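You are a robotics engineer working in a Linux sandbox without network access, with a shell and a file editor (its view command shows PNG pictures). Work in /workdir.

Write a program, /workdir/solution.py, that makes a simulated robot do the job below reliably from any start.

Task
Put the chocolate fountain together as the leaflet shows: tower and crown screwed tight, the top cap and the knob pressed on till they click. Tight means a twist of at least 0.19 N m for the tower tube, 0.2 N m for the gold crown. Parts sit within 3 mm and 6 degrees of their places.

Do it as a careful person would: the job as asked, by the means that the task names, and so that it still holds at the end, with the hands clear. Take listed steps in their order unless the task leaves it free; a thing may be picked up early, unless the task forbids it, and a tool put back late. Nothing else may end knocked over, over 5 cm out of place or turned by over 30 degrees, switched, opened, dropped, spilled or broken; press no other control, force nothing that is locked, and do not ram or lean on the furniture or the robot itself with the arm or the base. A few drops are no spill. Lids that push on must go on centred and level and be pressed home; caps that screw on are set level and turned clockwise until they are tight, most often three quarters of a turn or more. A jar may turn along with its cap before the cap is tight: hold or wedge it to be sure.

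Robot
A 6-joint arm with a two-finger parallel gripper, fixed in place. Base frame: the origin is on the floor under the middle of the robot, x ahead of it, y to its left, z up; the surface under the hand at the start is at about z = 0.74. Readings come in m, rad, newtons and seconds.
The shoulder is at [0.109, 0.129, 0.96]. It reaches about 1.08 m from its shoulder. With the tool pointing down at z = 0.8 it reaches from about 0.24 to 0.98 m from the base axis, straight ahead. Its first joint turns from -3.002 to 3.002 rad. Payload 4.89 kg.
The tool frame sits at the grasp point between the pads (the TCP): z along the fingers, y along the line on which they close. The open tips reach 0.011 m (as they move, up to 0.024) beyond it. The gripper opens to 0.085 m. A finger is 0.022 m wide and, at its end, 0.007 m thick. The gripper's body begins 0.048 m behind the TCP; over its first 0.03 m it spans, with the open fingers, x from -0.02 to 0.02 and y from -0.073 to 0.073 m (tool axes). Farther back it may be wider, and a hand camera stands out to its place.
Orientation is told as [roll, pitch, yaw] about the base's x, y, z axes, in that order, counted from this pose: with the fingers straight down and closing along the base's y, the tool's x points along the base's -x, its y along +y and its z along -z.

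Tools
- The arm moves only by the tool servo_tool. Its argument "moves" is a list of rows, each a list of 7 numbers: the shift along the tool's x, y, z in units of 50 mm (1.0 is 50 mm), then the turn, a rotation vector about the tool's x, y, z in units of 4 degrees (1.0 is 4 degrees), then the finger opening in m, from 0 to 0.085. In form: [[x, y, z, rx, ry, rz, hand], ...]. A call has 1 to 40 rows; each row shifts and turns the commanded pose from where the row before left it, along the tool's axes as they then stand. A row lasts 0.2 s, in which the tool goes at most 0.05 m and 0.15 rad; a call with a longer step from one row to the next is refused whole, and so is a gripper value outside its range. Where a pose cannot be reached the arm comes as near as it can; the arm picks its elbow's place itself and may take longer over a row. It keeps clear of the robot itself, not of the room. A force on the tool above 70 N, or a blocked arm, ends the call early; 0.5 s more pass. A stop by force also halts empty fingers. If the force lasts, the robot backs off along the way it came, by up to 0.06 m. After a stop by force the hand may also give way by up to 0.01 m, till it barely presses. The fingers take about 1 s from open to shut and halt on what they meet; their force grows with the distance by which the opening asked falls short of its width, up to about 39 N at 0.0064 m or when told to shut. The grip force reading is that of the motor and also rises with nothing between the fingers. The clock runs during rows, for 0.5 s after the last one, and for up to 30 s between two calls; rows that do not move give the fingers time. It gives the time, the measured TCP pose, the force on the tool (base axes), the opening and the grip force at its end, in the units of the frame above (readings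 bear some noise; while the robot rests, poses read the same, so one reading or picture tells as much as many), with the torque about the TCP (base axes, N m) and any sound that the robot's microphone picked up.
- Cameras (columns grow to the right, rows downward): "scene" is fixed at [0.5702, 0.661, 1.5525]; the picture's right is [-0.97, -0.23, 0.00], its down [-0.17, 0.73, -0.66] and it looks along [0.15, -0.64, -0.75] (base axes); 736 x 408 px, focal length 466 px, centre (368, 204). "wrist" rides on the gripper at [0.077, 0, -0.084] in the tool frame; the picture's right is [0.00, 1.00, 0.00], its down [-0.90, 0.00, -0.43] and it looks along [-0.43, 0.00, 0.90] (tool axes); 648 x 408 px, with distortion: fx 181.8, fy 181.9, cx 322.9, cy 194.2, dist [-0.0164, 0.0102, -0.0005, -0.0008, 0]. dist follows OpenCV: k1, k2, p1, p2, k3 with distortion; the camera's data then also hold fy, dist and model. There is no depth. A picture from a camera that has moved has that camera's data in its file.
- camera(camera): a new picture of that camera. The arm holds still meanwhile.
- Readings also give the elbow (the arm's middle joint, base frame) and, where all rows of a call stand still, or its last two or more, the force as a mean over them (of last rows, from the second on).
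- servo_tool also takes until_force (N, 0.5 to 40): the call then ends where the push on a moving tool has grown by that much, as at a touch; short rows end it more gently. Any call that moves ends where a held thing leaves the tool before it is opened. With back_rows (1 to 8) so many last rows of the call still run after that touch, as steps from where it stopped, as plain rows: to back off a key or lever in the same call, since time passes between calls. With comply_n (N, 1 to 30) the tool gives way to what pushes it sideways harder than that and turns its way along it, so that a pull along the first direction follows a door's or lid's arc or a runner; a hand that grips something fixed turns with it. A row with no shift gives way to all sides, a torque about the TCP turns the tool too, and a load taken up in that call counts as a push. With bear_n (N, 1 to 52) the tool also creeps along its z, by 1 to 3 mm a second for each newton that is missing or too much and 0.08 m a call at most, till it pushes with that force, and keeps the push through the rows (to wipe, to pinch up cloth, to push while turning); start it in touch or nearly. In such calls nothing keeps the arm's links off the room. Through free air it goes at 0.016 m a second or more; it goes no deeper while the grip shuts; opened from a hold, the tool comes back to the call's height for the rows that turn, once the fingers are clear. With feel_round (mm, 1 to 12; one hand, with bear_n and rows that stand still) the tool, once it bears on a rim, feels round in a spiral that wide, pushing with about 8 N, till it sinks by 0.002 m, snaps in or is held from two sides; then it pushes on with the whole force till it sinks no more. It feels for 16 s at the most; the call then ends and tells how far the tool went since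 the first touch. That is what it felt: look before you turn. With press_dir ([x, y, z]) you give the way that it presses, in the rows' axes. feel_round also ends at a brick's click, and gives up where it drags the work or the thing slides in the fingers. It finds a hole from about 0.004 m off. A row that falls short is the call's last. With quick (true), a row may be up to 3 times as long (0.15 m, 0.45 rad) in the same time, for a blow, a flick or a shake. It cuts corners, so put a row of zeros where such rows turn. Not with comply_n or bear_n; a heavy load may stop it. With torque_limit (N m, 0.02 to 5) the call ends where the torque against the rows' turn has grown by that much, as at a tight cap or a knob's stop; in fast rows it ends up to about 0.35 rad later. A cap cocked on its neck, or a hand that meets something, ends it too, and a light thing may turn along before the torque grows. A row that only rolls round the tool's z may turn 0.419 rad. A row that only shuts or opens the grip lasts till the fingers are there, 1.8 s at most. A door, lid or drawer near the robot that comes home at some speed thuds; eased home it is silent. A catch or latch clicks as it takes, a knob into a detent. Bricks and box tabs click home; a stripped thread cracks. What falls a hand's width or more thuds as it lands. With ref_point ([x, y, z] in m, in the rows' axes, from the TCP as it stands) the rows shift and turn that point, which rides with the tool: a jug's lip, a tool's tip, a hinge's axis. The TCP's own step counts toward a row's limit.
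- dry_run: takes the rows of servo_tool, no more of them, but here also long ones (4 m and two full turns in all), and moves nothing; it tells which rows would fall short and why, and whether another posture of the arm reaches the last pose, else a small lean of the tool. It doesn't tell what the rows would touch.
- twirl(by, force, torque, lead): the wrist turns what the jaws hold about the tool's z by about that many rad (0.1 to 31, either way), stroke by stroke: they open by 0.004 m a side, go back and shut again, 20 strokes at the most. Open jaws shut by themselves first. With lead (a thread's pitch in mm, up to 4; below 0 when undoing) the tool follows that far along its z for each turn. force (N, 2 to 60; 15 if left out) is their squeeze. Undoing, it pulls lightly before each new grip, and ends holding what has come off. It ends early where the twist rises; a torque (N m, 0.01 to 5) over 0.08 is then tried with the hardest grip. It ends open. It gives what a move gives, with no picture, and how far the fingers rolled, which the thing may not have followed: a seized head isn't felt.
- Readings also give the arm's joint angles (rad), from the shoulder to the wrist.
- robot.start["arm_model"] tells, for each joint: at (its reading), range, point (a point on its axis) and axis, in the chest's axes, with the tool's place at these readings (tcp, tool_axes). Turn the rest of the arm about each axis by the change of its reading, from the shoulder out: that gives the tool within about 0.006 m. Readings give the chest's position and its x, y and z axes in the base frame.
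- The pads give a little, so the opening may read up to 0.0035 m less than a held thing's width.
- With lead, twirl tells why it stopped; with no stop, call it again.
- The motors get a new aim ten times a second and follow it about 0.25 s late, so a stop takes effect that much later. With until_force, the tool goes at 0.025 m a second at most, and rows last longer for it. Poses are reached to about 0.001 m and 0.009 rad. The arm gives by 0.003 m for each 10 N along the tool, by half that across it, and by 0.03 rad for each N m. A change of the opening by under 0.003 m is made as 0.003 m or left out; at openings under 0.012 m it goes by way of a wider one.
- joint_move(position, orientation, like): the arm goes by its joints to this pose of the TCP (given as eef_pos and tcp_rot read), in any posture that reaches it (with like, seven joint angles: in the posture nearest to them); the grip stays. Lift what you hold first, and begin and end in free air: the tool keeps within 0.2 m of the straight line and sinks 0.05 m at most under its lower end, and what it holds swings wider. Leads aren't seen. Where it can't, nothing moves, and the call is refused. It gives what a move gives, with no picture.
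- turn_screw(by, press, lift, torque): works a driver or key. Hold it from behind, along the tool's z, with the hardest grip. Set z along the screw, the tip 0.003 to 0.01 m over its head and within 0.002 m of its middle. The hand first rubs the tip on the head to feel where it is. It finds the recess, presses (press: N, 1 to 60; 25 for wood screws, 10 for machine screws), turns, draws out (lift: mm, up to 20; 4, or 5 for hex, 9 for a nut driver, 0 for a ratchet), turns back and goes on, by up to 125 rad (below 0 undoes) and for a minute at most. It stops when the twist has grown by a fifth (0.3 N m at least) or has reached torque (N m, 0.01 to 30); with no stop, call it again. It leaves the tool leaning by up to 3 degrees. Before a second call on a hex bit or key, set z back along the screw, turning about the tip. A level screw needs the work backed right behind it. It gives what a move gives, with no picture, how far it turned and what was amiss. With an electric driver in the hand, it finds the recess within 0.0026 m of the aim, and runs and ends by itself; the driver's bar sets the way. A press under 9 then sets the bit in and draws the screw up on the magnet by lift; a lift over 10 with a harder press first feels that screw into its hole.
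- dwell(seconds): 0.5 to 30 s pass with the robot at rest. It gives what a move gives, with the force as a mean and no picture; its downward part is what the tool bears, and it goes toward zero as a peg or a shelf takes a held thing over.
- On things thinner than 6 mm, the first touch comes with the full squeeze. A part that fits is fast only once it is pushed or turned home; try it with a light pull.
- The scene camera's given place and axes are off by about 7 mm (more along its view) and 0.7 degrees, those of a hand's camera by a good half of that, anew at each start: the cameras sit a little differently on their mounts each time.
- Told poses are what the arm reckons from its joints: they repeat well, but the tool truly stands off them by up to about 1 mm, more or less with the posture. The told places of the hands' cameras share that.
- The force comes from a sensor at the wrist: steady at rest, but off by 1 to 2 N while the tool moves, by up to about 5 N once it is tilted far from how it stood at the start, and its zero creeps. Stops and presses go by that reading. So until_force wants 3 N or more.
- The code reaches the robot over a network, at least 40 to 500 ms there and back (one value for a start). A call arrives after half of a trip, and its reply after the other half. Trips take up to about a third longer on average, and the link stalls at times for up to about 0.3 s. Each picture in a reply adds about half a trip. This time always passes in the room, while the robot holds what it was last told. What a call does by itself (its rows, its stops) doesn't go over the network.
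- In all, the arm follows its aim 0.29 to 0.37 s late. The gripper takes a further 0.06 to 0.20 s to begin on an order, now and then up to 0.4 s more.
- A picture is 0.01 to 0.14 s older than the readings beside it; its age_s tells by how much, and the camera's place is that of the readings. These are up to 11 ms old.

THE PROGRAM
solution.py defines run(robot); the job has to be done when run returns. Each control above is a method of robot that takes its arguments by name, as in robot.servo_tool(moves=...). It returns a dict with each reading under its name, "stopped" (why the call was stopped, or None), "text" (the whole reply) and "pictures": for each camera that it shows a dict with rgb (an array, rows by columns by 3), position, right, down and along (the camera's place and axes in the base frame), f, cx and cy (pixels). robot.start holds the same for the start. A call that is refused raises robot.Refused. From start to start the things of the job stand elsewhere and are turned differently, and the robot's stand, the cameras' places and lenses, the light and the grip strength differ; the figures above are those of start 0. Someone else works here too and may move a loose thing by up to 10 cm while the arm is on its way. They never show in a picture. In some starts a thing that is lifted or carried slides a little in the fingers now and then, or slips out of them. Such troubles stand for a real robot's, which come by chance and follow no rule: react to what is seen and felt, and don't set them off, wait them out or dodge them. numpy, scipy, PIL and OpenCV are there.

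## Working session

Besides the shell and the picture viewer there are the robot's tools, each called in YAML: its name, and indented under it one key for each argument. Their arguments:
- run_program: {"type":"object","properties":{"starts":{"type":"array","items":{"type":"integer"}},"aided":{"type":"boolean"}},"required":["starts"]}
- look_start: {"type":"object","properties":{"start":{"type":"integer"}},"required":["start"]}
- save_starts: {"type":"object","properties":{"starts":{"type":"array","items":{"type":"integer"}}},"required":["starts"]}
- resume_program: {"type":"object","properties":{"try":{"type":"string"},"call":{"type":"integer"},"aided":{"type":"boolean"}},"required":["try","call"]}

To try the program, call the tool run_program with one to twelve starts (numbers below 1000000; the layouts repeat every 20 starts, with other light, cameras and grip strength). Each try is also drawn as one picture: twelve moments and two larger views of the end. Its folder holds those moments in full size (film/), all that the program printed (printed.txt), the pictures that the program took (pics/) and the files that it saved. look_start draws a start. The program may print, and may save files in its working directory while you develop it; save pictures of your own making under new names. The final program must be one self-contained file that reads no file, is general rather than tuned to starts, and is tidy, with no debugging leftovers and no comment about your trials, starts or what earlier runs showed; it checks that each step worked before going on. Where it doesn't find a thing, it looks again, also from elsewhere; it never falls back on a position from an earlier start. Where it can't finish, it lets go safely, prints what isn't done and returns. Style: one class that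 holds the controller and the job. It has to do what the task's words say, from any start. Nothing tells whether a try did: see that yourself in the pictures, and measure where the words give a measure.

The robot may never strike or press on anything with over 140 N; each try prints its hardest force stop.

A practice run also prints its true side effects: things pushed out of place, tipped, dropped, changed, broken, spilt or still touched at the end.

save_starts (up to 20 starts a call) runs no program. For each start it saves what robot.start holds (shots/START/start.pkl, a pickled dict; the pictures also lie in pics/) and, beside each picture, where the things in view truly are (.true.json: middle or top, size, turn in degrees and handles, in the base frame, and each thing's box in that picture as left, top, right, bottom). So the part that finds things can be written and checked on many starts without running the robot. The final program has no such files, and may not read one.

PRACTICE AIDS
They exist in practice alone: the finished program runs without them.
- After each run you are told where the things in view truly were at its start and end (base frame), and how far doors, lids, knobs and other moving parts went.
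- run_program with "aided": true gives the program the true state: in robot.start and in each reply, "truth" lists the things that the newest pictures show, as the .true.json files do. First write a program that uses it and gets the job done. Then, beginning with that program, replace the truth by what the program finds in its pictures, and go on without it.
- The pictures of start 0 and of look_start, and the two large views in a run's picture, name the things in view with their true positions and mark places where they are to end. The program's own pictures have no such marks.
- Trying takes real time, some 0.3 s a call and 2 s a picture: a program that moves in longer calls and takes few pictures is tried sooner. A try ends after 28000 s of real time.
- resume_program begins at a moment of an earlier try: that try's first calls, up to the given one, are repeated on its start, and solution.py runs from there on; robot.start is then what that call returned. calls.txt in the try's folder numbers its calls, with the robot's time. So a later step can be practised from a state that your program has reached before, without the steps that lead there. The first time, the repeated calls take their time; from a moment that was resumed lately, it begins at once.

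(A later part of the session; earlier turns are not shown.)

```bash
cd /workdir && sed -n 330,740p dev/fountain.py
```

```text
        third = second + WRIST_AHEAD * ahead
        balls = [(elbow + (self.shoulder - elbow) * k / 10 + side * left, 0.068) for k in range(6) for side in (0.11, 0.17)]
        balls += [(elbow + (wrist - elbow) * k / 12 + 0.007 * left, 0.062 if k < 3 else 0.047) for k in range(13)]
        balls += [(wrist + 0.02 * (wrist - elbow) + 0.02 * left, 0.074), (wrist + 0.09 * left, 0.05), (elbow + 0.07 * left, 0.065)]
        balls += [(second + k * ahead, 0.048) for k in (-0.025, 0.015, 0.055)]
        balls += [(third + k * z, 0.048) for k in (-0.025, 0.01)]
        return Record(pos=third + TOOL * z, rot=np.stack([x, np.cross(z, x), z], -1),
                      centres=np.stack([b[0] for b in balls], -2), radii=np.array([b[1] for b in balls]))

    def inverse(self, pos, rot):
        """Joint angles in the elbow-up posture for TCP poses; NaN where there are none."""
        z = rot[..., 2]
        third = pos - TOOL * z - self.shoulder
        with np.errstate(invalid='ignore'):
            q1 = np.arctan2(third[..., 1], third[..., 0]) - np.arcsin(WRIST_SIDE / np.hypot(third[..., 0], third[..., 1]))
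            out = np.stack([np.cos(q1), np.sin(q1), 0 * q1], -1)
            q5 = np.arccos(np.clip(np.sum(z * np.cross(UP, out), -1), -1, 1))
            pitch = np.arctan2(-np.sum(z * out, -1), -z[..., 2] + 0 * q1)
            ahead = np.cos(pitch)[..., None] * out - np.sin(pitch)[..., None] * UP
            wrist = third - WRIST_AHEAD * ahead
            a, b = np.sum(wrist * out, -1), wrist[..., 2]
            q3 = np.arccos((a * a + b * b - UPPER_ARM ** 2 - FOREARM ** 2) / (2 * UPPER_ARM * FOREARM))
        q2 = np.arctan2(a, b) - np.arctan2(FOREARM * np.sin(q3), UPPER_ARM + FOREARM * np.cos(q3))
        q6 = np.arctan2(-np.sum(rot[..., 0] * np.cross(z, ahead), -1), -np.sum(rot[..., 0] * ahead, -1))
        return np.stack([q1, q2, q3, q2 + q3 - pitch, q5, q6], -1)

    @staticmethod
    def allowed(q):
        pitch = q[..., 1] + q[..., 2] - q[..., 3]
        return np.all((q > JOINT_LOW) & (q < JOINT_HIGH), -1) & (pitch > -2.1) & (pitch < 1.1)

    def gaps(self, q, balls, skip=()):
        """The least gap, up to 5 cm, between the robot and its surroundings in each posture."""
        arm = self.forward(np.reshape(q, (-1, 6)))
        centres = np.concatenate([arm.pos[:, None] + balls[:, :3] @ arm.rot.transpose(0, 2, 1), arm.centres], 1)
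        radii = np.concatenate([balls[:, 3], arm.radii])
        bottoms = centres[..., 2] - radii
        least = np.minimum(bottoms.min(1) - self.floor, 0.05)
        for name, body in self.things.items():
            if name in skip:
                continue
            top = middle(body)[2] + (0.01 if 'board' in name else body.shape.reach)
            posture, ball = np.nonzero(bottoms < top + 0.05)
            near = np.linalg.norm(centres[posture, ball] - middle(body), axis=1) < body.shape.reach + radii[ball] + 0.05
            posture, ball = posture[near], ball[near]
            np.minimum.at(least, posture, distance(body, centres[posture, ball]) - radii[ball])
        return least.reshape(np.shape(q)[:-1]) + self.slack

    def room(self, pos, rot, balls, skip=()):
        """The gaps at TCP poses; -1 where the arm can't take the pose."""
        q = self.inverse(pos, np.broadcast_to(rot, pos.shape + (3,)))
        gaps, possible = np.full(q.shape[:-1], -1.0), self.allowed(q)
        if possible.any():
            gaps[possible] = self.gaps(q[possible], balls, skip)
        return gaps

    def moving_balls(self):
        """Balls on the hand and on what it holds, in the tool frame."""
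        if not self.held:
            return hand_balls(self.opening)
        points = self.held.pos + self.held.shape.skin @ self.held.rot.T
        return np.vstack([hand_balls(self.width), np.c_[points, np.full(len(points), 0.002)]])

    # ------------------------------------------------------------------ motion

    def read(self, reply):
        self.reply = reply
        self.pos = np.array(reply['eef_pos'], float)
        self.rot = Rotation.from_euler('xyz', reply['tcp_rot']).as_matrix() @ DOWNWARD
        self.joints = np.delete(np.array(reply['joint angles'], float), 2)
        self.width = float(reply['gripper_width'])
        self.force = np.array(reply['contact_force'], float)
        self.torque = np.array(reply['torque'], float)
        for line in reply.get('text', '').splitlines():
            if line.startswith('heard:'):
                self.clicked = ('snap' in line or 'click' in line or self.clicked) and 'pop' not in line

    def send(self, rows, **options):
        """Runs rows (shift, turn) at the present opening; tells whether all of them ran."""
        moves = [[*map(float, row[:3] / 0.05), *map(float, row[3:] / (4 * DEG)), float(self.opening)] for row in rows]
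        self.read(self.robot.servo_tool(moves=moves, **options))
        if self.held and (self.width < 0.006 or 'left the tool' in str(self.reply['stopped'])):
            raise Slipped
        return not self.reply['stopped']

    def follow(self, pos, rot, step=0.045, swing=0.14, **options):
        """Leads the TCP from where it is through the given poses, easing in and out."""
        pos = np.vstack([self.pos, pos])
        rot = Rotation.from_matrix(np.vstack([self.rot[None], np.reshape(rot, (-1, 3, 3))]))
        effort = np.maximum(np.linalg.norm(np.diff(pos, axis=0), axis=1) / step, (rot[:-1].inv() * rot[1:]).magnitude() / swing)
        marks = np.append(0, np.cumsum(effort + 1e-6))
        count = int(np.ceil(marks[-1] + (1 if marks[-1] > 0.5 else 0)))
        shares = np.ones(count)
        shares[[0, -1]] = 0.5
        stops = np.minimum(np.append(0, np.cumsum(shares)) / shares.sum(), 1) * marks[-1]
        places = np.stack([np.interp(stops, marks, c) for c in pos.T], 1)
        axes = Slerp(marks, rot)(stops)
        rows = np.c_[axes[:-1].inv().apply(np.diff(places, axis=0)), (axes[:-1].inv() * axes[1:]).as_rotvec()]
        return all(self.send(rows[i:i + 40], **options) for i in range(0, len(rows), 40))

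    def move(self, pos, rot=None, **options):
        """A straight move; tells whether it ran to its end."""
        return self.follow([pos], [self.rot if rot is None else rot], **options)

    def settle(self, pos, rot):
        """Trims the pose until it is the wanted one."""
        for _ in range(3):
            if np.linalg.norm(pos - self.pos) < 0.0005 and Rotation.from_matrix(self.rot.T @ rot).magnitude() < 0.006:
                break
            self.move(pos, rot)

    def detours(self, start, goal):
        """Chains of postures from start to goal: those over the top, the shortest first, and some wilder ones."""
        def raised(q):
            pose = self.forward(q)
            straight = self.inverse(pose.pos + np.outer([0.04, 0.1, 0.18], UP), np.tile(pose.rot, (3, 1, 1)))
            swung = [q + size * np.array(way) for size in (0.08, 0.18, 0.32, 0.5)
                     for way in ((0, -1, 0, -1, 0, 0), (0, -1.5, 0.65, -0.85, 0, 0))]
            return [q, *straight[self.allowed(straight)], *swung]

        chains = [[start, a, b, goal] for a, b in product(raised(start), raised(goal))]
        chains += [[start, via, via, goal] for share in (0.3, 0.5, 0.7) for via in raised(start + share * (goal - start))]
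        chains = np.array(chains)
        lengths = np.linalg.norm(np.diff(self.forward(chains).pos, axis=1), axis=2).sum(1)
        lengths += 0.05 * np.abs(np.diff(chains, axis=1)).sum((1, 2))
        noise = np.random.default_rng(0).normal(size=chains.shape) * np.outer([0, 1, 1, 0], [0.15, 0.1, 0.15, 0.3, 0.3, 0.5])
        return chains[np.argsort(lengths)], chains + noise

    def route(self, start, goal, balls):
        """Postures that lead from start to goal clear of everything, or None."""
        plain, wild = self.detours(start, goal)
        ends = self.gaps(np.array([start, goal]), balls)
        for margin, growth, chains in ((0.03, 0.15, plain), (0.012, 0.1, plain), (0.008, 0.04, np.vstack([plain, wild]))):
            for chain in chains:
                legs = [np.linspace(a, b, 1 + int(np.ceil(np.abs(b - a) @ [50, 45, 35, 16, 16, 8])))[1:]
                        for a, b in zip(chain, chain[1:])]
                path = np.vstack([start] + legs)
                if len(path) < 2 or not self.allowed(chain[1:] if self.allowed(start) else chain[2:]).all():
                    continue
                way = np.linalg.norm(self.forward(path).pos[:, None] - self.forward(path[[0, -1]]).pos, axis=2)
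                needed = np.minimum(margin, (ends - 0.002 + growth * way).min(1))
                if (self.gaps(path[::4], balls) >= needed[::4]).all() and (self.gaps(path, balls) >= needed).all():
                    return path
        return None

    def travel(self, goal, opening=None):
        """Goes to a posture round all that is in the way; tells whether it got there.

        Empty fingers take the given opening, on the way if there is room for that.
        """
        balls = self.moving_balls()
        if opening is not None and self.gaps(self.joints, hand_balls(opening)) > 0.005:
            self.opening = opening
            balls = np.vstack([balls, hand_balls(opening)]) if self.gaps(goal, balls) > 0.01 else hand_balls(opening)
        if np.abs(goal - self.joints).max() > 0.01:
            path = self.route(self.joints, goal, balls)
            if path is None:
                return False
            poses = self.forward(path[1:])
            arrived = self.follow(poses.pos, poses.rot, step=0.03 if self.held else 0.045)
            if not arrived or np.linalg.norm(self.pos - poses.pos[-1]) > 0.01:
                return False
        if opening is not None and abs(self.width - opening) > 0.003:
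            self.grip(opening)
        return True

    def grip(self, opening):
        self.opening = float(np.clip(opening, 0, OPEN))
        self.send(np.zeros((1, 6)))

    # ------------------------------------------------------------------ pictures

    def view(self, picture, on_hand):
        """A picture without distortion, with its camera's data and its edges."""
        lens = np.array([[picture['f'], 0, picture['cx']], [0, picture.get('fy', picture['f']), picture['cy']], [0, 0, 1]])
        rgb = np.array(picture['rgb'], np.float32)
        free = np.pad(np.ones((rgb.shape[0] - 2, rgb.shape[1] - 2), np.uint8), 1)
        if 'dist' in picture:
            maps = cv2.initUndistortRectifyMap(lens, np.array(picture['dist'], float), None, lens, rgb.shape[1::-1], cv2.CV_32FC1)
            rgb = cv2.remap(rgb, *maps, cv2.INTER_CUBIC, borderMode=cv2.BORDER_REPLICATE)
            free = cv2.remap(free, *maps, cv2.INTER_NEAREST)
            free[[0, -1]] = free[:, [0, -1]] = 0
        axes = np.array([picture['right'], picture['down'], picture['along']], float).T
        seen = Record(lens=lens, told_pos=np.array(picture['position'], float), on_hand=on_hand,
                      told_rot=Rotation.from_matrix(axes).as_matrix(), free=free, blurred={})
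        if on_hand:
            balls = hand_balls(min(self.width, OPEN))
            eye, facing = self.eye(seen)
            local = (self.pos + balls[:, :3] @ self.rot.T - eye) @ facing
            for (x, y, z), radius in zip(local, balls[:, 3] + 0.0015):
                if z > radius + 0.015:
                    centre = (lens @ [x / z, y / z, 1])[:2]
                    cv2.circle(seen.free, tuple(map(int, centre.round())), int(lens[0, 0] * radius * np.hypot(z, np.hypot(x, y) / 2) / z ** 2), 0, -1)
        seen.free = cv2.erode(seen.free, np.ones((5, 5), np.uint8))
        seen.rgb = cv2.GaussianBlur(rgb, (0, 0), 0.6) * (160 / np.percentile(rgb[::4, ::4][seen.free[::4, ::4] > 0], 75))
        slope = cv2.Sobel(seen.rgb, -1, 1, 0) / 8 + 1j * cv2.Sobel(seen.rgb, -1, 0, 1) / 8
        doubled = (slope ** 2).sum(2)
        strength = np.abs(doubled)
        seen.edges = (doubled / (strength + 40) * seen.free).astype(np.complex64)
        return seen

    def look(self, camera='wrist'):
        reply = self.robot.camera(camera=camera)
        if 'eef_pos' in reply:
            self.read(reply)
        return self.view(reply['pictures'][camera], camera == 'wrist')

    def eye(self, seen):
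        """The camera's place and axes, corrected for how it sits on its mount."""
        if not seen.on_hand:
            return seen.told_pos, seen.told_rot
        return seen.told_pos + seen.told_rot @ self.mount[:3], seen.told_rot @ turn(self.mount[3:])

    def project(self, seen, points, tangents=None):
        """Pixels of points as complex numbers, whether they are in sight, and their edges' normals."""
        eye, facing = self.eye(seen)
        local = (points - eye) @ facing
        depth = np.maximum(local[..., 2], 1e-3)
        x, y = local[..., 0] / depth, local[..., 1] / depth
        pixels = x * seen.lens[0, 0] + seen.lens[0, 2] + 1j * (y * seen.lens[1, 1] + seen.lens[1, 2])
        visible = (self.pick(seen.free, pixels) > 0) & (depth > 0.02)
        if tangents is None:
            return pixels, visible
        t = tangents @ facing
        normals = (t[..., 1] - y * t[..., 2]) - 1j * (t[..., 0] - x * t[..., 2])
        return pixels, visible, normals / np.maximum(np.abs(normals), 1e-9)

    @staticmethod
    def pick(image, pixels):
        rows, columns = image.shape[:2]
        return image[np.clip(pixels.imag + 0.5, 0, rows - 1).astype(int), np.clip(pixels.real + 0.5, 0, columns - 1).astype(int)]

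    def outline(self, body, seen):
        """Points and tangents of the edges that a thing turns to a camera."""
        form, eye = body.shape, self.eye(seen)[0]
        local = (eye - body.pos) @ body.rot
        r, h, dr, dh = form.strips.T
        cosine = (r + dr * (local[2] - h) / dh) / max(np.hypot(local[0], local[1]), 1e-6)
        r, h, dr, dh = np.tile(form.strips[np.abs(cosine) < 0.98], (2, 1)).T
        half = np.arccos(cosine[np.abs(cosine) < 0.98])
        a = np.arctan2(local[1], local[0]) + np.append(half, -half)
        points = body.pos + np.vstack([form.points, np.c_[r * np.cos(a), r * np.sin(a), h]]) @ body.rot.T
        tangents = np.vstack([form.tangents, np.c_[dr * np.cos(a), dr * np.sin(a), dh]]) @ body.rot.T
        if form.half_width:
            return points, tangents
        sight = points[:, None] + unit(eye - points)[:, None] * np.arange(0.002, 2 * form.reach, 0.002)[:, None]
        shown = distance(body, sight).min(1) > -0.0007
        return points[shown], tangents[shown]

    def agreement(self, seen, points, tangents, blur=0.0):
        """How well the picture's edges agree with model edges, and which of these are in sight."""
        if blur and blur not in seen.blurred:
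            parts = np.dstack([seen.edges.real, seen.edges.imag])
            seen.blurred[blur] = cv2.GaussianBlur(parts, (0, 0), blur).view(np.complex64)[..., 0]
        edges = seen.blurred.get(blur, seen.edges)
        pixels, visible, normals = self.project(seen, points, tangents)
        return (self.pick(edges, pixels) * normals.conj() ** 2).real * visible, visible

    def score(self, body, views):
        """The share of a thing's outline that the pictures bear out."""
        found = [self.agreement(seen, *self.outline(body, seen)) for seen in views]
        return sum(f[0].sum() for f in found) / (sum(f[1].sum() for f in found) + 10)

    def likeness(self, body, views):
        """How much the pictures show of a thing, by outline and colour."""
        fill = self.overlap(body, views) ** 4 if body.shape.colour == 'red' else 1
        return body.score * fill * self.colouring(body.shape, views, body.pos[None], body.rot[None])[0]

    def overlap(self, body, views):
        """How well a convex thing's silhouette matches the patch of its colour, from 0 to 1."""
        shared, either = 0, 1
        for seen in views:
            rim = self.project(seen, body.pos + body.shape.points @ body.rot.T)[0]
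            size = np.abs(rim - rim.mean()).max()
            steps = np.linspace(-1.5, 1.5, 90)
            pixels = rim.mean() + size * (steps + 1j * steps[:, None])
            corners = ((rim - pixels[0, 0]) / size / (steps[1] - steps[0]))[:, None].view(float)
            inside = cv2.fillConvexPoly(np.zeros(pixels.shape), cv2.convexHull(corners.round().astype(np.int32)), 1)
            patch, free = self.tint(seen, pixels, body.shape.colour), self.pick(seen.free, pixels)
            shared += (np.minimum(inside, patch) * free).sum()
            either += (np.maximum(inside, patch) * free).sum()
        return shared / either

    def tint(self, seen, pixels, colour):
        """How much the pixels have of a colour, from 0 to 1."""
        red, green, blue = np.moveaxis(self.pick(seen.rgb, pixels) * (self.balance if seen.on_hand else 1) + 8, -1, 0)
        light, warmth, yellow = (red + green + blue) / 3 - 8, (red - blue) / (red + blue), (green - blue) / (green + blue)
        if colour == 'red':
            return ramp((red - green) / (red + green) - np.maximum(yellow, 0), 0.06, 0.15)
        if colour == 'gold':
            return ramp(yellow, 0.15, 0.3)
        if colour == 'blue':
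            return ramp(warmth, -0.04, -0.12)
        if colour == 'black':
            return ramp(light, 110, 60)
        grey = ramp(np.abs(warmth - 0.01), 0.11, 0.05)
        return grey * ramp(light, 90, 130) if colour == 'white' else grey

    def colouring(self, form, views, pos, rot):
        """How well the pictures show a thing's colour at many poses, from 0.2 to 1."""
        if not form.colour or not views:
            return np.ones(len(pos))
        spots, total, count, best = pos[:, None] + form.spots @ np.swapaxes(rot, -1, -2), 0, 0, 0
        for seen in views:
            pixels, visible = self.project(seen, spots)
            tinted = (self.tint(seen, pixels, form.colour) * visible).sum(1)
            total, count, best = total + tinted, count + visible.sum(1), np.maximum(best, tinted)
        return 0.2 + 0.5 * total / np.maximum(count, len(form.spots)) + 0.3 * best / len(form.spots)

    def sweep(self, kind, views, pos, rot, blur):
        """Scores many poses of a thing at once, by its plainest edges and its colour."""
        if len(pos) > 4000:
            return np.concatenate([self.sweep(kind, views, pos[i:i + 4000], rot[i:i + 4000], blur) for i in range(0, len(pos), 4000)])
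        form, total, count = SHAPES[kind], np.zeros(len(pos)), 0
        usable = form.plain if rot[0, 2, 2] > 0.8 or form.height > 0.1 else len(form.points)
        chosen = np.linspace(0, usable - 1, min(usable, 48 if len(form.strips) < 20 else 24)).astype(int)
        points = pos[:, None] + form.points[chosen] @ np.swapaxes(rot, -1, -2)
        tangents = form.tangents[chosen] @ np.swapaxes(rot, -1, -2)
        radii, heights = form.strips[form.strips[:, 3] > 0.95][::1 if len(form.strips) < 8 else 3, :2].T[..., None]
        for seen in views:
            axis = rot[:, None, :, 2]
            side = unit(np.cross(axis, self.eye(seen)[0] - pos[:, None]))
            walls = np.hstack([pos[:, None] + heights * axis + way * radii * side for way in (-1, 1)])
            agreed, visible = self.agreement(seen, np.hstack([points, walls]), np.hstack([tangents, axis + 0 * walls]), blur)
            total, count = total + agreed.sum(1), count + visible.sum(1)
        least = 0.9 * (len(chosen) + 2 * len(radii)) * np.clip(len(views), 1, 2)
        return total / np.maximum(count, least) * self.colouring(form, views, pos, rot)

    def matches(self, body, seen, reach):
        """Edges found within reach pixels of a thing's outline: points, planes, misses and weights."""
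        points, tangents = self.outline(body, seen)
        pixels, visible, normals = self.project(seen, points, tangents)
        points, pixels, normals = points[visible], pixels[visible], normals[visible]
        if not len(points):
            return points, points, np.zeros(0), np.zeros(0)
        offsets = np.linspace(-1, 1, 2 * int(np.ceil(reach * 2 + 2)) + 1) * np.ceil(reach * 2 + 2) / 2
        across = pixels[:, None] + normals[:, None] * offsets
        profile = sum(cv2.remap(seen.rgb, p.real.astype(np.float32), p.imag.astype(np.float32), cv2.INTER_CUBIC)
                      for p in (across + k * 1j * normals[:, None] for k in (-0.7, 0.7))) / 2
        slope = np.linalg.norm(profile[:, 2:] - profile[:, :-2], axis=2)
        peaks = (slope[:, 1:-1] >= slope[:, :-2]) & (slope[:, 1:-1] >= slope[:, 2:])
        merit = peaks * np.sqrt(slope[:, 1:-1]) * np.exp(-(offsets[2:-2] / reach) ** 2)
        best, each = merit.argmax(1) + 1, np.arange(len(points))
        before, peak, after = slope[each, best - 1], slope[each, best], slope[each, best + 1]
        misses = offsets[best + 1] + 0.25 * np.clip((before - after) / np.minimum(before - 2 * peak + after, -1e-6), -1, 1)
        aligned = (self.pick(seen.edges, pixels + normals * misses) * normals.conj() ** 2).real
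        weights = (merit.max(1) > 0) * np.clip((peak - 3) / 20, 0, 1) * np.clip(aligned * 2, 0, 1)
        eye, facing = self.eye(seen)
        local = (points - eye) @ facing
        slant = -(normals.real * local[:, 0] + normals.imag * local[:, 1]) / local[:, 2]
        planes = np.c_[normals.real, normals.imag, slant] * (seen.lens[0, 0] / local[:, 2:]) @ facing.T
        return points, planes, misses, weights

    def adjust(self, bodies, views, spread, reaches, frame=np.eye(3), calibrate=False):
        """Moves things till their outlines lie on the pictures' edges.

        spread tells how far their places and turns may be off along the axes of frame. With
        calibrate, the hand camera's seat on its mount is fitted along with them.
        """
        stiffness = np.diag(1 / np.square(np.append(np.tile(spread, len(bodies)), [0.005] * 3 + [0.01] * 3 if calibrate else [])))
        moved = np.append(np.zeros(6 * len(bodies)), self.mount if calibrate else [])
        for reach in reaches:
            pivots, found = [middle(body) for body in bodies], []
            for (k, body), seen in product(enumerate(bodies), views):
                points, planes, misses, weights = self.matches(body, seen, reach)
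                slopes = np.zeros((len(points), len(moved)))
                slopes[:, 6 * k:6 * k + 6] = np.c_[planes @ frame, np.cross(points - pivots[k], planes) @ frame]
                if calibrate:
                    eye, facing = self.eye(seen)
                    slopes[:, -6:] = -np.c_[planes @ facing, np.cross(points - eye, planes) @ facing]
                found.append((slopes, misses, weights))
            slopes, misses, weights = map(np.concatenate, zip(*found))
            change = np.zeros(len(moved))
            for scale in (reach, reach / 2, reach / 3, reach / 3):
                weighted = slopes.T * (weights / (1 + ((misses - slopes @ change) / scale) ** 2) / EDGE_NOISE ** 2)
                change = np.linalg.solve(weighted @ slopes + stiffness, weighted @ misses - stiffness @ moved)
            moved += change
            for body, pivot, step in zip(bodies, pivots, change.reshape(-1, 6)):
                twist = turn(frame @ step[3:])
                body.pos, body.rot = pivot + frame @ step[:3] + twist @ (body.pos - pivot), twist @ body.rot
            if calibrate:
                self.mount = moved[-6:].copy()

    def fit(self, guess, views, spread, reaches=(3, 2, 1.5, 1.2, 1.2), frame=np.eye(3)):
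        """A fitted copy of a thing, with its score."""
        body = thing(guess.kind, guess.pos, guess.rot)
        self.adjust([body], views, spread, reaches if views else (), frame)
        body.score = self.score(body, views)
        return body

    # ------------------------------------------------------------------ finding the base and the leaflet

    def best_upright(self, kind, views, places, yaws, blur, spread, tries=4):
        """The best fit of an upright thing among the given places and turns."""
        pos, yaw = np.broadcast_arrays(places, np.asarray(yaws, float)[..., None])
        pos, yaw = pos.reshape(-1, 3), yaw.reshape(-1, 3)[:, 0]
        scores = self.sweep(kind, views, pos, about('z', yaw), blur)
        fits = []
        for _ in range(tries):
            best = scores.argmax()
            fits.append(self.fit(thing(kind, pos[best], about('z', yaw[best])), views, spread, (2 * blur + 2, 2 * blur + 2, blur + 2, 3, 2, 1.5)))
            scores[(np.linalg.norm(pos - pos[best], axis=1) < 0.025) & (np.abs(yaw - yaw[best]) < 0.2)] = -1
        return max(fits, key=lambda body: self.likeness(body, views))

    def grid(self, centre, half, pitch, rot=np.eye(3)):
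        """Places on the table within a rectangle."""
        x, y = np.meshgrid(*(np.arange(-size, size + 1e-9, pitch) for size in half))
        return [centre[0], centre[1], self.table] + np.c_[x.ravel(), y.ravel(), np.zeros(x.size)] @ rot.T

    def spot_bowl(self, seen):
        places = self.grid(self.shoulder, (1.1, 1.1), 0.006)
```

```bash
cd /workdir && sed -n 740,1180p dev/fountain.py
```

```text
        places = self.grid(self.shoulder, (1.1, 1.1), 0.006)
        span = np.linalg.norm(places[:, :2] - ARM_FOOT, axis=1)
        places = places[(span > 0.3) & (span < 1.05) & self.project(seen, places + 0.098 * UP)[1]]
        if not len(places):
            return None
        return self.best_upright('bowl', [seen], places, 0.0, 1.5, [0.02, 0.02, 0.02, 0.02, 0.02, 1e-3])

    def spot_board(self, kind, side, views):
        box = self.things['control box']
        places = self.grid(box.pos + box.rot @ [0, 0.25 * side, 0], (0.1, 0.1), 0.008)
        yaws = np.arctan2(box.rot[1, 0], box.rot[0, 0]) + np.arange(-42, 43, 3) * DEG
        return self.best_upright(kind, views, places[:, None], yaws, 3, [0.02, 0.02, 1e-4, 1e-4, 1e-4, 0.1], 2)

    def spot_leaflet(self, views):
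        yaws = np.arange(0, 360, 4) * DEG
        offsets = self.grid((0.22, 0), (0.09, 0.17), 0.012)
        places = self.things['bowl'].pos * [1, 1, 0] + offsets @ about('z', -yaws)
        return self.best_upright('leaflet', views, places, yaws[:, None], 3, [0.03, 0.03, 0.01, 0.02, 0.02, 0.1], 8)

    def fit_leaflet(self, views):
        """The leaflet's best fit near where it is thought to be."""
        leaflet = self.things['leaflet']
        places, yaws = self.grid(leaflet.pos, (0.056, 0.056), 0.008), heading(leaflet.rot) + np.arange(-8, 9, 2) * DEG
        return self.best_upright('leaflet', views, places[:, None], yaws, 2, [0.03, 0.03, 0.002, 0.005, 0.005, 0.1], 2)

    def spot_box(self, views):
        return self.best_upright('control box', self.without(views, [self.things['bowl']]), self.things['bowl'].pos, np.arange(0, 360, 2) * DEG, 1,
                                 [0.003, 0.003, 1e-4, 1e-4, 1e-4, 0.05])

    def peer(self, target, span, earlier=(), liked=None, skip=(), slant=0.0):
        """Takes the hand camera to about span from a point and returns its view, or None.

        It looks at about that slant from the vertical if it can, and from another side than the
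        earlier views did. liked is the tool's preferred turn. The things in skip may be in the line of sight.
        """
        rot = about('z', np.arange(0, 360, 15) * DEG)[:, None] @ DOWNWARD @ about('y', np.array([0, 15, 30, 45, 60, -20]) * DEG)
        rot = np.vstack([rot.reshape(-1, 3, 3), self.rot[None]] + ([] if liked is None else [liked[None]]))
        rays = np.array([(-np.tan(e * DEG), np.tan(s * DEG), 1) for e in (12, 24) for s in (0, -22, 22)])
        rays = np.vstack([unit(rays) * size for size in (1, 1.2, 1.5)])
        rot, rays = np.repeat(rot, len(rays), 0), np.tile(rays, (len(rot), 1))
        back = -np.einsum('nij,nj->ni', rot, rays) * span
        q = self.inverse(target + back - rot @ LENS, rot)
        cost = np.square(np.maximum(np.abs(angle_between(back, UP) - slant) - (0.1 if slant else 0.3), 0) / 0.35) + 4 * (np.linalg.norm(rays, axis=1) - 1)
        cost += 0.5 * np.abs(rays[:, 1]) + np.abs(q - self.joints) @ [0.5, 0.5, 0.5, 0.5, 0.5, 0.4]
        if liked is not None:
            cost += 6 * Rotation.from_matrix(liked.T @ rot).magnitude()
        for seen in earlier:
            cost += np.square(np.maximum(0.7 - angle_between(back, self.eye(seen)[0] - target), 0) / 0.25)
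        order = np.flatnonzero(self.allowed(q))
        balls, failures = self.moving_balls() if self.held else hand_balls(OPEN), 0
        for batch in np.array_split(order[np.argsort(cost[order])], len(order) // 60 + 1):
            sight = target + back[batch, None] * np.linspace(0.15, 1, 30)[:, None]
            clear = self.gaps(q[batch], balls) > 0.015
            for name, body in self.things.items():
                if name not in skip:
                    clear &= distance(body, sight).min(1, initial=1) > 0.006
            for k in batch[clear][:3]:
                if self.travel(q[k], None if self.held else OPEN):
                    return self.look()
                failures += 1
            if failures > 8:
                break
        return None

    def circle_bowl(self, turns):
        """Views of the bowl with the hand at the given yaws and leans, in degrees."""
        bowl = self.things['bowl']
        facing = about('z', np.arctan2(*(bowl.pos[1::-1] - ARM_FOOT[::-1])))
        views = [self.peer(bowl.pos + 0.098 * UP, 0.23, skip=self.done,
                           liked=facing @ about('z', yaw * DEG) @ DOWNWARD @ about('y', lean * DEG)) for yaw, lean in turns]
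        return [seen for seen in views if seen]

    def find_base(self):
        """Finds the bowl and the leaflet, measures the bowl from all round and returns these views.

        If the fixed camera doesn't show the bowl well, the arm swings aside for another picture.
        """
        scene, first = self.view(self.robot.start['pictures']['scene'], False), self.joints
        for swing in (0, 0.5, -0.5):
            if swing:
                self.travel(first + [swing, -0.2, 0, -0.2, 0, 0])
                scene = self.look('scene')
            bowl = self.spot_bowl(scene)
            if bowl and bowl.score > (0.3 if swing < 0 else 0.45):
                self.things['bowl'] = bowl
                self.things['leaflet'] = self.spot_leaflet([scene])
                self.note('scene bowl %.2f leaflet %.2f' % (bowl.score, self.things['leaflet'].score))
                views = self.circle_bowl(((0, 35), (-80, 0), (0, -20), (80, 0), (150, 0)))
                if self.solve_mount(views):
                    return views
        raise Unfinished('the base was not found')

    def base_stands(self, seen):
        """Whether a picture leaves no doubt that the bowl is still where it was."""
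        bowl, (seen,) = self.things['bowl'], self.without([seen], [self.in_hand()])
        fitted = self.fit(bowl, [seen], STANDING)
        shown = self.project(seen, self.outline(bowl, seen)[0])[1].sum()
        self.note('bowl %.2f n %d moved %s' % (fitted.score, shown, ((fitted.pos - bowl.pos) / MM).round(1)))
        return shown < 60 or fitted.score > 0.2 and np.linalg.norm((fitted.pos - bowl.pos)[:2]) < 0.003

    def follow_base(self):
        """Measures the base again; what is on it goes along."""
        old, views = self.things['bowl'].pos.copy(), self.circle_bowl(((0, 0), (-70, 0), (70, 0)))
        spread = [0.02, 0.02, 1e-4, 1e-4, 1e-4, 1e-4]
        bowl = self.best_upright('bowl', views, self.grid(old, (0.13, 0.13), 0.003), 0.0, 1, spread)
        self.note('FOLLOW BASE %.2f %s' % (bowl.score, ((bowl.pos - old) / MM).round(1)))
        if bowl.score > 0.35:
            self.displace('bowl', (bowl.pos - old) * [1, 1, 0])
            if np.linalg.norm(bowl.pos - old) > 0.005:
                self.things['control box'] = self.spot_box(views)

    def follow_leaflet(self):
        """Measures the leaflet again."""
        leaflet, views = self.things['leaflet'], []
        for side in (-0.1, 0.1):
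            views += filter(None, [self.peer(leaflet.pos + leaflet.rot @ [0.09, side, 0.17], 0.3, skip=self.things)])
        fitted = self.fit_leaflet(views) if views else leaflet
        self.note('FOLLOW LEAFLET %.2f %s' % (self.score(fitted, views), ((fitted.pos - leaflet.pos) / MM).round(1)))
        if self.score(fitted, views) > 0.35 and np.linalg.norm(middle(fitted) - middle(leaflet)) > 0.012:
            self.things['leaflet'] = fitted

    def find_pin(self):
        """Measures how the base is turned by the pin that takes the knob."""
        box, views = self.things['control box'], []
        self.tag = 'box'
        for _ in range(2):
            views += filter(None, [self.peer(self.seat('knob'), 0.16, views, skip=['control box'])])
        yaws = heading(box.rot) + np.arange(-10, 10, 0.25) * DEG
        places = box.pos + np.vstack([about('z', yaws) @ [radius - KNOB_OFFSET, 0, 0.032] for radius in (-0.001, 0, 0.001)])
        pin = self.best_upright('pin', views, places, 0.0, 0, [0.002, 0.002, 0.001, 1e-4, 1e-4, 1e-4], 1)
        self.note('pin %.2f %s' % (pin.score, ((pin.pos - self.seat('knob')) @ box.rot / MM).round(1)))
        if pin.score > 0.35:
            box.rot = about('z', np.arctan2(*(box.pos - pin.pos)[1::-1]))

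    def solve_mount(self, views):
        """Fits the bowl's place and the hand camera's seat on its mount; tells whether the views allowed that."""
        places = self.grid(self.things['bowl'].pos, (0.12, 0.12), 0.004)
        equations, values = [np.diag([0, 0, 0.5, 0.2, 0.2, 0.2, 0.1, 0.1, 0.1])], [np.eye(9)[2] * 0.5 * (TABLE + 0.098)]
        for seen in views:
            spread = [0.02, 0.02, 0.02, 0.01, 0.01, 1e-4]
            bowl = self.best_upright('bowl', [seen], places, 0.0, 2, spread, 1)
            near = self.grid(bowl.pos, (0.012, 0.012), 0.0015) + np.arange(-0.018, 0.02, 0.003)[:, None, None] * UP
            bowl = self.best_upright('bowl', [seen], near, 0.0, 0, spread, 1)
            if bowl.score > 0.6:
                centre = bowl.pos + 0.098 * bowl.rot[:, 2]
                equations.append(np.c_[np.eye(3), -seen.told_rot, np.cross(centre - seen.told_pos, seen.told_rot.T).T])
                values.append(centre)
        if len(values) < 4:
            return False
        solution = np.linalg.lstsq(np.vstack(equations), np.concatenate(values), rcond=None)[0]
        self.mount = solution[3:]
        self.things['bowl'] = thing('bowl', solution[:3] - 0.098 * UP)
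        self.adjust([self.things['bowl']], views, STANDING, (2, 1.5, 1.2, 1.2), calibrate=True)
        basin = self.things['bowl'].pos + np.array(around(78, 80, 24)) * MM
        steel = np.median(np.vstack([self.pick(seen.rgb, self.project(seen, basin)[0]) for seen in views]), 0)
        self.balance = steel.mean() / steel * [1.02, 1, 0.98]
        return True

    def without(self, views, bodies):
        """Copies of views in which the given things are blanked out."""
        copies = []
        for seen in views:
            free, (eye, facing) = seen.free.copy(), self.eye(seen)
            for body in bodies:
                points = body.pos + body.shape.skin @ body.rot.T
                pixels = self.project(seen, points[(points - eye) @ facing[:, 2] > 0.02])[0]
                if len(pixels) > 2:
                    hull = cv2.convexHull(np.c_[pixels.real, pixels.imag].round().astype(np.int32))
                    cv2.fillConvexPoly(free, hull, 0)
            copies.append(Record(**{**vars(seen), 'free': free}))
        return copies

    def overview(self, wide=False):
        """Views of the table on both sides of the base, or else round it and farther out."""
        box = self.things['control box']
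        spots = ([(-0.18, 0.4), (0.1, 0.45), (0.16, 0.05), (0.16, -0.1), (0.1, -0.45), (-0.18, -0.4), (-0.2, -0.12), (0, 0), (-0.2, 0.12)]
                 if wide else [(-0.06, 0.16), (-0.06, 0.33), (0.1, 0.33), (0.1, 0.16), (0.1, -0.15), (0.1, -0.32), (-0.06, -0.32), (-0.06, -0.15)])
        views = [self.peer(box.pos + box.rot @ [x, y, 0.02], 0.3, skip=self.things.keys() - {'leaflet'}) for x, y in spots]
        return [seen for seen in views if seen]

    # ------------------------------------------------------------------ finding the parts

    def nearest(self, views, point, count):
        """The views that show a point largest."""
        views = [seen for seen in views if self.project(seen, point[None])[1][0]]
        return sorted(views, key=lambda seen: np.linalg.norm(self.eye(seen)[0] - point) / seen.lens[0, 0])[:count]

    def busy(self, views, places, colour, share):
        """The given share of the places round which the pictures have the most edges and most of a colour."""
        edges = count = tinted = 0
        spots = places + (self.ground(places, ['bowl']) + 0.02 - places[:, 2])[:, None] * UP
        for seen in views:
            pixels, visible = self.project(seen, spots)
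            blur = 0.012 * seen.lens[0, 0] / (self.eye(seen)[0][2] - self.table)
            edges = edges + self.pick(cv2.GaussianBlur(np.abs(seen.edges), (0, 0), blur), pixels) * visible
            count = count + visible
            if colour:
                rows, columns = np.indices(seen.free.shape)
                tint = self.tint(seen, columns + 1j * rows, colour) * seen.free
                tinted = tinted + self.pick(cv2.GaussianBlur(tint, (0, 0), blur), pixels) * visible
        merit = edges / (count + 0.5) * (0.05 + tinted / (count + 0.5))
        return places[np.argsort(-merit)[:int(share * len(places))]]

    def ground(self, points, names):
        """The height of the table, or of the named upright things, under points."""
        height = np.full(points.shape[:-1], self.table)
        for name in names:
            body = self.things[name]
            form, local = body.shape, (points - body.pos) @ body.rot
            across = local[..., 0] if form.half_width else np.hypot(local[..., 0], local[..., 1])
            top = form.tops[np.clip((across - form.low[0]) / CELL, 0, len(form.tops) - 1).astype(int)]
            height = np.maximum(height, body.pos[2] + np.where(np.abs(local[..., 1]) <= (form.half_width or 1), top, -1))
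        return height

    def resting(self, kind, places, turns):
        """The poses of a part that rests with its middle over each of the places, at each of the turns."""
        form = SHAPES[kind]
        skin = (form.skin[::1 + len(form.skin) // 40] - form.middle) @ turns.transpose(0, 2, 1)
        points = places[:, None, None] * [1, 1, 0] + skin
        inside = np.linalg.norm((places - self.things['bowl'].pos)[:, :2], axis=1) < 0.085
        heights = self.ground(points, BOARDS + ['control box'])
        heights[inside] = self.ground(points[inside], ['bowl'] + [name for name in self.done if 'tier' in name])
        lifts = heights - skin[..., 2]
        centres = places[:, None] * [1, 1, 0] + (lifts.max(2) + np.percentile(lifts, 90, axis=2))[..., None] / 2 * UP
        return (centres - turns @ form.middle).reshape(-1, 3), np.tile(turns, (len(places), 1, 1))

    def afloat(self, body):
        """How far a loose part is from touching what would bear it, or how deep it is in it."""
        points = body.pos + body.shape.skin @ body.rot.T
        fixed = [self.things[name] for name in BASE + BOARDS + self.done]
        return abs(min(points[:, 2].min() - self.table, *(distance(other, points).min() for other in fixed)))

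    def rate(self, body, views):
        """Gives a fitted part its merit: its likeness, less if it floats or is tipped over."""
        tipped = body.shape.height < 0.1 and body.rot[2, 2] < 0.7
        body.merit = self.likeness(body, views) * (1 - 0.25 * ramp(self.afloat(body), 0.0015, 0.006)) * (1 - 0.15 * tipped)
        return body

    def refine(self, guess, views):
        """A loose part's best pose near a guess."""
        form, views = guess.shape, self.nearest(views, middle(guess), 6)
        long = form.height > 0.1
        lean = (8 if long or guess.rot[2, 2] < 0.7 else 28) * DEG
        pivot = np.array([0, 0, form.height * (0.5 if long else 0.8)])
        leans = [(0, 0, 0)] + sum((around(lean * k / 4, 0, 4 * k + 2) for k in range(1, 5)), [])
        shifts = np.array(list(product((-3, 0, 3), (-3, 0, 3), range(-12, 13, 3) if long else range(-6, 7, 3)))) * MM
        shifts = shifts @ guess.rot.T if long else shifts
        rot = np.tile(guess.rot @ turn(leans), (len(shifts), 1, 1))
        pos = guess.pos + guess.rot @ pivot + np.repeat(shifts, len(leans), 0) - rot @ pivot
        scores = self.sweep(guess.kind, views, pos, rot, 1).reshape(len(shifts), -1)
        starts = {scores[:, 0].argmax() * len(leans), *np.argsort(-scores, axis=None)[:12 if long else 6:3]}
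        fits = [self.fit(thing(guess.kind, pos[k], rot[k]), views, LOOSE, (2.5, 2, 1.5, 1.2)) for k in starts]
        return max((self.rate(body, views) for body in fits), key=lambda body: body.merit)

    def polish(self, guess, views):
        """A loose part's best pose in close views; one that lies is tried both ways round, one that leans also upright."""
        fits = [self.refine(body, views) for body in (guess, flipped(guess))[:2 if abs(guess.rot[2, 2]) < 0.4 else 1]]
        fits += [self.refine(body, views) for body in fits]
        if fits[-1].rot[2, 2] > 0.9:
            pos, rot = self.resting(guess.kind, middle(fits[-1])[None], upright(fits[-1].rot)[None])
            standing = self.fit(thing(guess.kind, pos[0], rot[0]), views, STANDING, (2, 1.5, 1.2))
            fits.append(self.rate(self.fit(standing, views, LOOSE, (1, 1)), views))
        return max(fits, key=lambda body: body.merit * body.score)

    def candidates(self, kind, views, places, tilt, count):
        """Fitted poses of a part, tilted by about so much, at the places that look most like it."""
        long = SHAPES[kind].height > 0.1
        yaws = np.arange(0, 360, 360 if abs(np.sin(tilt)) < 0.1 else 6 if long else 20) * DEG
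        turns = about('z', yaws) @ about('y', tilt)
        batches = [self.resting(kind, some, turns) for some in np.array_split(places, len(places) * len(turns) // 4000 + 1)]
        pos, rot = map(np.concatenate, zip(*batches))
        centres, scores, found = pos + rot @ SHAPES[kind].middle, self.sweep(kind, views, pos, rot, 1.5), []
        for _ in range(min(count, len(scores))):
            best = scores.argmax()
            found.append(self.refine(thing(kind, pos[best], rot[best]), views))
            scores[(np.linalg.norm(centres - centres[best], axis=1) < 0.015) & (rot[:, :, 2] @ rot[best, :, 2] > 0.7 + 0.2 * long)] = -1
        return found

    def search(self, name, views, centre, half, tilts, taken=()):
        """Fits of a part in a rectangle of the table, the likeliest first, away from the things in taken."""
        kind, found = PARTS[name].kind, []
        long, colour = kind in PEGS, SHAPES[kind].colour
        clear = self.without(views, [self.things[fixed] for fixed in BASE + ['leaflet']])
        for tilt in tilts:
            lying = abs(np.sin(tilt)) > 0.1
            places = self.grid(centre, half, (0.008 if kind == 'tube' else 0.004) if lying else 0.003, self.things['control box'].rot)
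            places = places[vacant(places, taken)]
            inside = np.linalg.norm((places - self.things['bowl'].pos)[:, :2], axis=1) < 0.085
            for shown, some in ((clear, places[~inside]), (views, places[inside & (len(tilts) > 1)])):
                if len(some) > 3000:
                    some = self.busy(shown, some, None if colour == 'grey' else colour, 0.3 if kind == 'tube' else 0.06 if lying else 0.15)
                if len(some):
                    found += self.candidates(kind, shown, some, tilt, 4 if lying or len(some) > 500 else 2)
        if long:
            board, peg = PEGS[name]
            board = self.things[board]
            found.append(self.refine(thing(name, board.pos + board.rot @ peg, board.rot), clear))
        return sorted((body for body in found if vacant(middle(body), taken)), key=lambda body: -body.merit)

    def take_stock(self, views):
        """Gives each part its likeliest place, the clearest part first."""
        box, best, taken = self.things['control box'], dict.fromkeys(PARTS), []
        while best:
            for name, body in best.items():
                if not body or not vacant(middle(body), taken):
                    best[name] = self.search(name, views, box.pos, WORK_AREA, PARTS[name].tilts[:1], taken)[0]
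            name = max(best, key=lambda name: best[name].merit)
            self.things[name] = best.pop(name)
            taken.append(self.things[name])

    def survey(self):
        """Finds the base, what stands round it and the parts."""
        views = self.find_base()
        bowl = self.things['bowl']
        self.table = bowl.pos[2]
        box = self.things['control box'] = self.spot_box(views)
        views += self.overview()
        self.things['leaflet'] = self.fit_leaflet(views)
        clear = self.without(views, [bowl, self.things['leaflet']])
        boards = [self.spot_board(kind, side, clear) for kind, side in zip(BOARDS, (1, -1))]
        self.adjust([bowl, *boards], views, STANDING, (2, 1.5, 1.2, 1.2, 1.2), calibrate=True)
        self.table = bowl.pos[2]
        box.pos = bowl.pos.copy()
        for board in boards:
            board.pos[2] = self.table
            self.things[board.kind] = board
        for name, (board, peg) in PEGS.items():
            self.things[name + ' peg'] = thing('peg', self.things[board].pos + self.things[board].rot @ peg)
        self.homes = {name: self.things[name].pos.copy() for name in EDGES}
        self.take_stock(views)
        self.floor = self.table

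    def others(self, name):
        """The loose parts, but for the named one, that were seen clearly where they are thought to be."""
        return [self.things[other] for other in PARTS if other != name and other not in self.done
                and getattr(self.things[other], 'merit', 0) > 0.8 * PARTS[other].sure]

    def inspect(self, name, guess):
        """Looks at a place from two sides. Returns the part's best fit there, which keeps the views."""
        views, self.things[name] = [], guess
        for _ in range(2):
            seen = self.peer(middle(guess), 0.16 + guess.shape.reach / 2, views, skip=[name, name + ' peg'] + self.done)
            views += [seen] if seen else []
        fits = [guess] + self.search(name, views, middle(guess), (0.018, 0.018), PARTS[name].tilts, self.others(name))[:1]
        body = max((self.polish(body, views) for body in fits), key=lambda body: body.merit)
        body.views = views
        colour = self.colouring(body.shape, views, body.pos[None], body.rot[None])[0]
        weakest = min((self.score(body, [seen]) for seen in views), default=0)
        body.trust = min(body.score, weakest / 0.7) * min(colour / 0.55, 1) / PARTS[name].sure
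        return body

    def locate(self, name):
        """Measures a loose part, looking round for it if it isn't where it was."""
        last, box = self.things[name], self.things['control box']
        fits, tried = [self.inspect(name, last)], []
        for stage in range(3):
            if fits[-1].trust >= 1:
                break
            if stage == 0:
                views, centre, half = fits[0].views, middle(last), (0.13, 0.13)
            else:
                views, centre, half = self.overview(wide=stage > 1), box.pos, np.add(WORK_AREA, 0.06 * stage)
            for guess in self.search(name, views, centre, half, PARTS[name].tilts, self.others(name))[:6]:
                fresh = all(np.linalg.norm(middle(guess) - place) > 0.015 for place in tried)
                if fresh and guess.merit > 0.4 * PARTS[name].sure and len(tried) < 2 * stage + 2 and fits[-1].trust < 1:
                    tried.append(middle(guess))
                    fits.append(self.inspect(name, guess))
        body = self.things[name] = max(fits, key=lambda body: body.trust)
        if body.trust < 0.7:
            raise Unfinished(f'the {name} was not found')

    # ------------------------------------------------------------------ choosing a grasp

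    def seat(self, name):
        """Where a part's foot is to be put."""
        box = self.things['control box']
        return self.things['bowl'].pos + box.rot @ [-KNOB_OFFSET if name == 'knob' else 0, 0, PARTS[name].seat]

    def threaded(self, name):
        """Whether a part stands on its place or over it."""
        body = self.things[name]
        return np.linalg.norm((body.pos - self.seat(name))[:2]) < 0.005 and body.rot[2, 2] > 0.95

    def holds(self, name, awkward):
        """The tool's poses in a part's frame at which the pads pinch it, and what each costs."""
        spec = PARTS[name]
        body, long = thing(spec.kind, np.zeros(3)), spec.kind in PEGS
        for radius, low, price in spec.grips:
            balls = hand_balls(2 * radius + 0.002)
            for lean, shift in product(np.arange(-20, 21) * 7.5 * DEG, (0, 1, -1)):
                rot, corner = DOWNWARD @ about('y', lean), HALF_PAD * (abs(np.sin(lean)) + abs(np.cos(lean)))
                shallow = shift * lean > (44 if long else 74) * DEG
                cost = price + (0.6 if shallow else abs(shift)) + (abs(lean) > 110 * DEG)
                pos = np.array([shift * (corner - 0.006), 0, low + corner]) - rot[:, 2] * (finger_tip(2 * radius) - HALF_PAD)
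                if (cost < 1 or awkward) and (distance(body, pos + balls[:, :3] @ rot.T) - balls[:, 3]).min() > -0.001:
                    cost += {'auger': 8, 'tube': 0.3}.get(name, 1.5) * lean ** 2
                    yield Record(pos=pos, rot=rot, lean=lean, width=2 * radius, cost=cost)

    @staticmethod
    def strain(q, gaps, wanted):
        """A cost for postures that are near the arm's limits or near other things."""
        excess = [(0.7 - q[..., 2]) / 0.4, (np.abs(q[..., 5]) - 2.6) / 0.3, (np.abs(q[..., 4] - np.pi / 2) - 0.7) / 0.3,
                  1.7 * (1 - gaps / wanted)]
        return np.square(np.maximum(excess, 0)).sum(0)

    def way_out(self, name):
        """The shift that takes a part off where it lies without pushing anything."""
        body, spec = self.things[name], PARTS[name]
        if self.threaded(name):
            return (self.table + spec.mouth + HOVER - body.pos[2]) * UP
        ways = np.array([UP] + sum((around(np.sin(a * DEG), np.cos(a * DEG), 12) for a in (25, 45, 65)), []))
        steps, points = np.array([0.1, 0.2, 0.4, 0.7, 1]) * STANDOFF, body.pos + body.shape.skin @ body.rot.T
        cost = 0.002 * angle_between(ways, UP)
        for other, obstacle in self.things.items():
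            if other not in (name, name + ' peg'):
                wanted = np.minimum(distance(obstacle, points).min() + 0.2 * steps, 0.1 * steps)
                later = distance(obstacle, points + ways[:, None, None] * steps[:, None, None]).min(2)
                cost += np.maximum(wanted - later, 0).max(1)
        return STANDOFF * ways[cost.argmin() if body.rot[2, 2] < 0.95 or name not in PEGS else 0]

    def picks(self, name, holds):
        """All ways to take hold of a part and lift it."""
        body, skip, lift, found = self.things[name], [name, name + ' peg'], self.way_out(name), []
        turned = body.rot @ SIDES
        for width in sorted({hold.width for hold in holds}):
            some = [hold for hold in holds if hold.width == width]
            pos = np.concatenate([body.pos + turned @ hold.pos for hold in some])
            rot = np.concatenate([turned @ hold.rot for hold in some])
            left, least = np.arange(len(pos)), np.ones(len(pos))
            for share in (0, 0.5, 1):
                least[left] = np.minimum(least[left], self.room(pos[left] + share * lift, rot[left], hand_balls(width), skip) + 0.002)
                left = left[least[left] > 0.003]
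            pos, rot, q = pos[left], rot[left], self.inverse(pos[left], rot[left])
            way_in = pos - np.array([0, 0.3, 0.6, 1])[:, None, None] * STANDOFF * rot[..., 2]
            openings, costs = width + np.array([0.026, 0.016, 0.009]), []
            for opening, price in zip(openings, (0, 0.4, 1.2)):
                gaps = np.minimum(least[left], self.room(way_in, rot, hand_balls(opening), skip).min(0))
                costs.append(np.where(gaps > 0.002, price + self.strain(q, gaps, 0.01), np.inf))
            costs += 0.1 * np.abs(q - self.joints).sum(1)
            for place, axes in self.mishaps:
                alike = np.abs(rot[..., 1] @ axes[:, 1]) ** 8 * np.maximum(rot[..., 2] @ axes[:, 2], 0) ** 8
```

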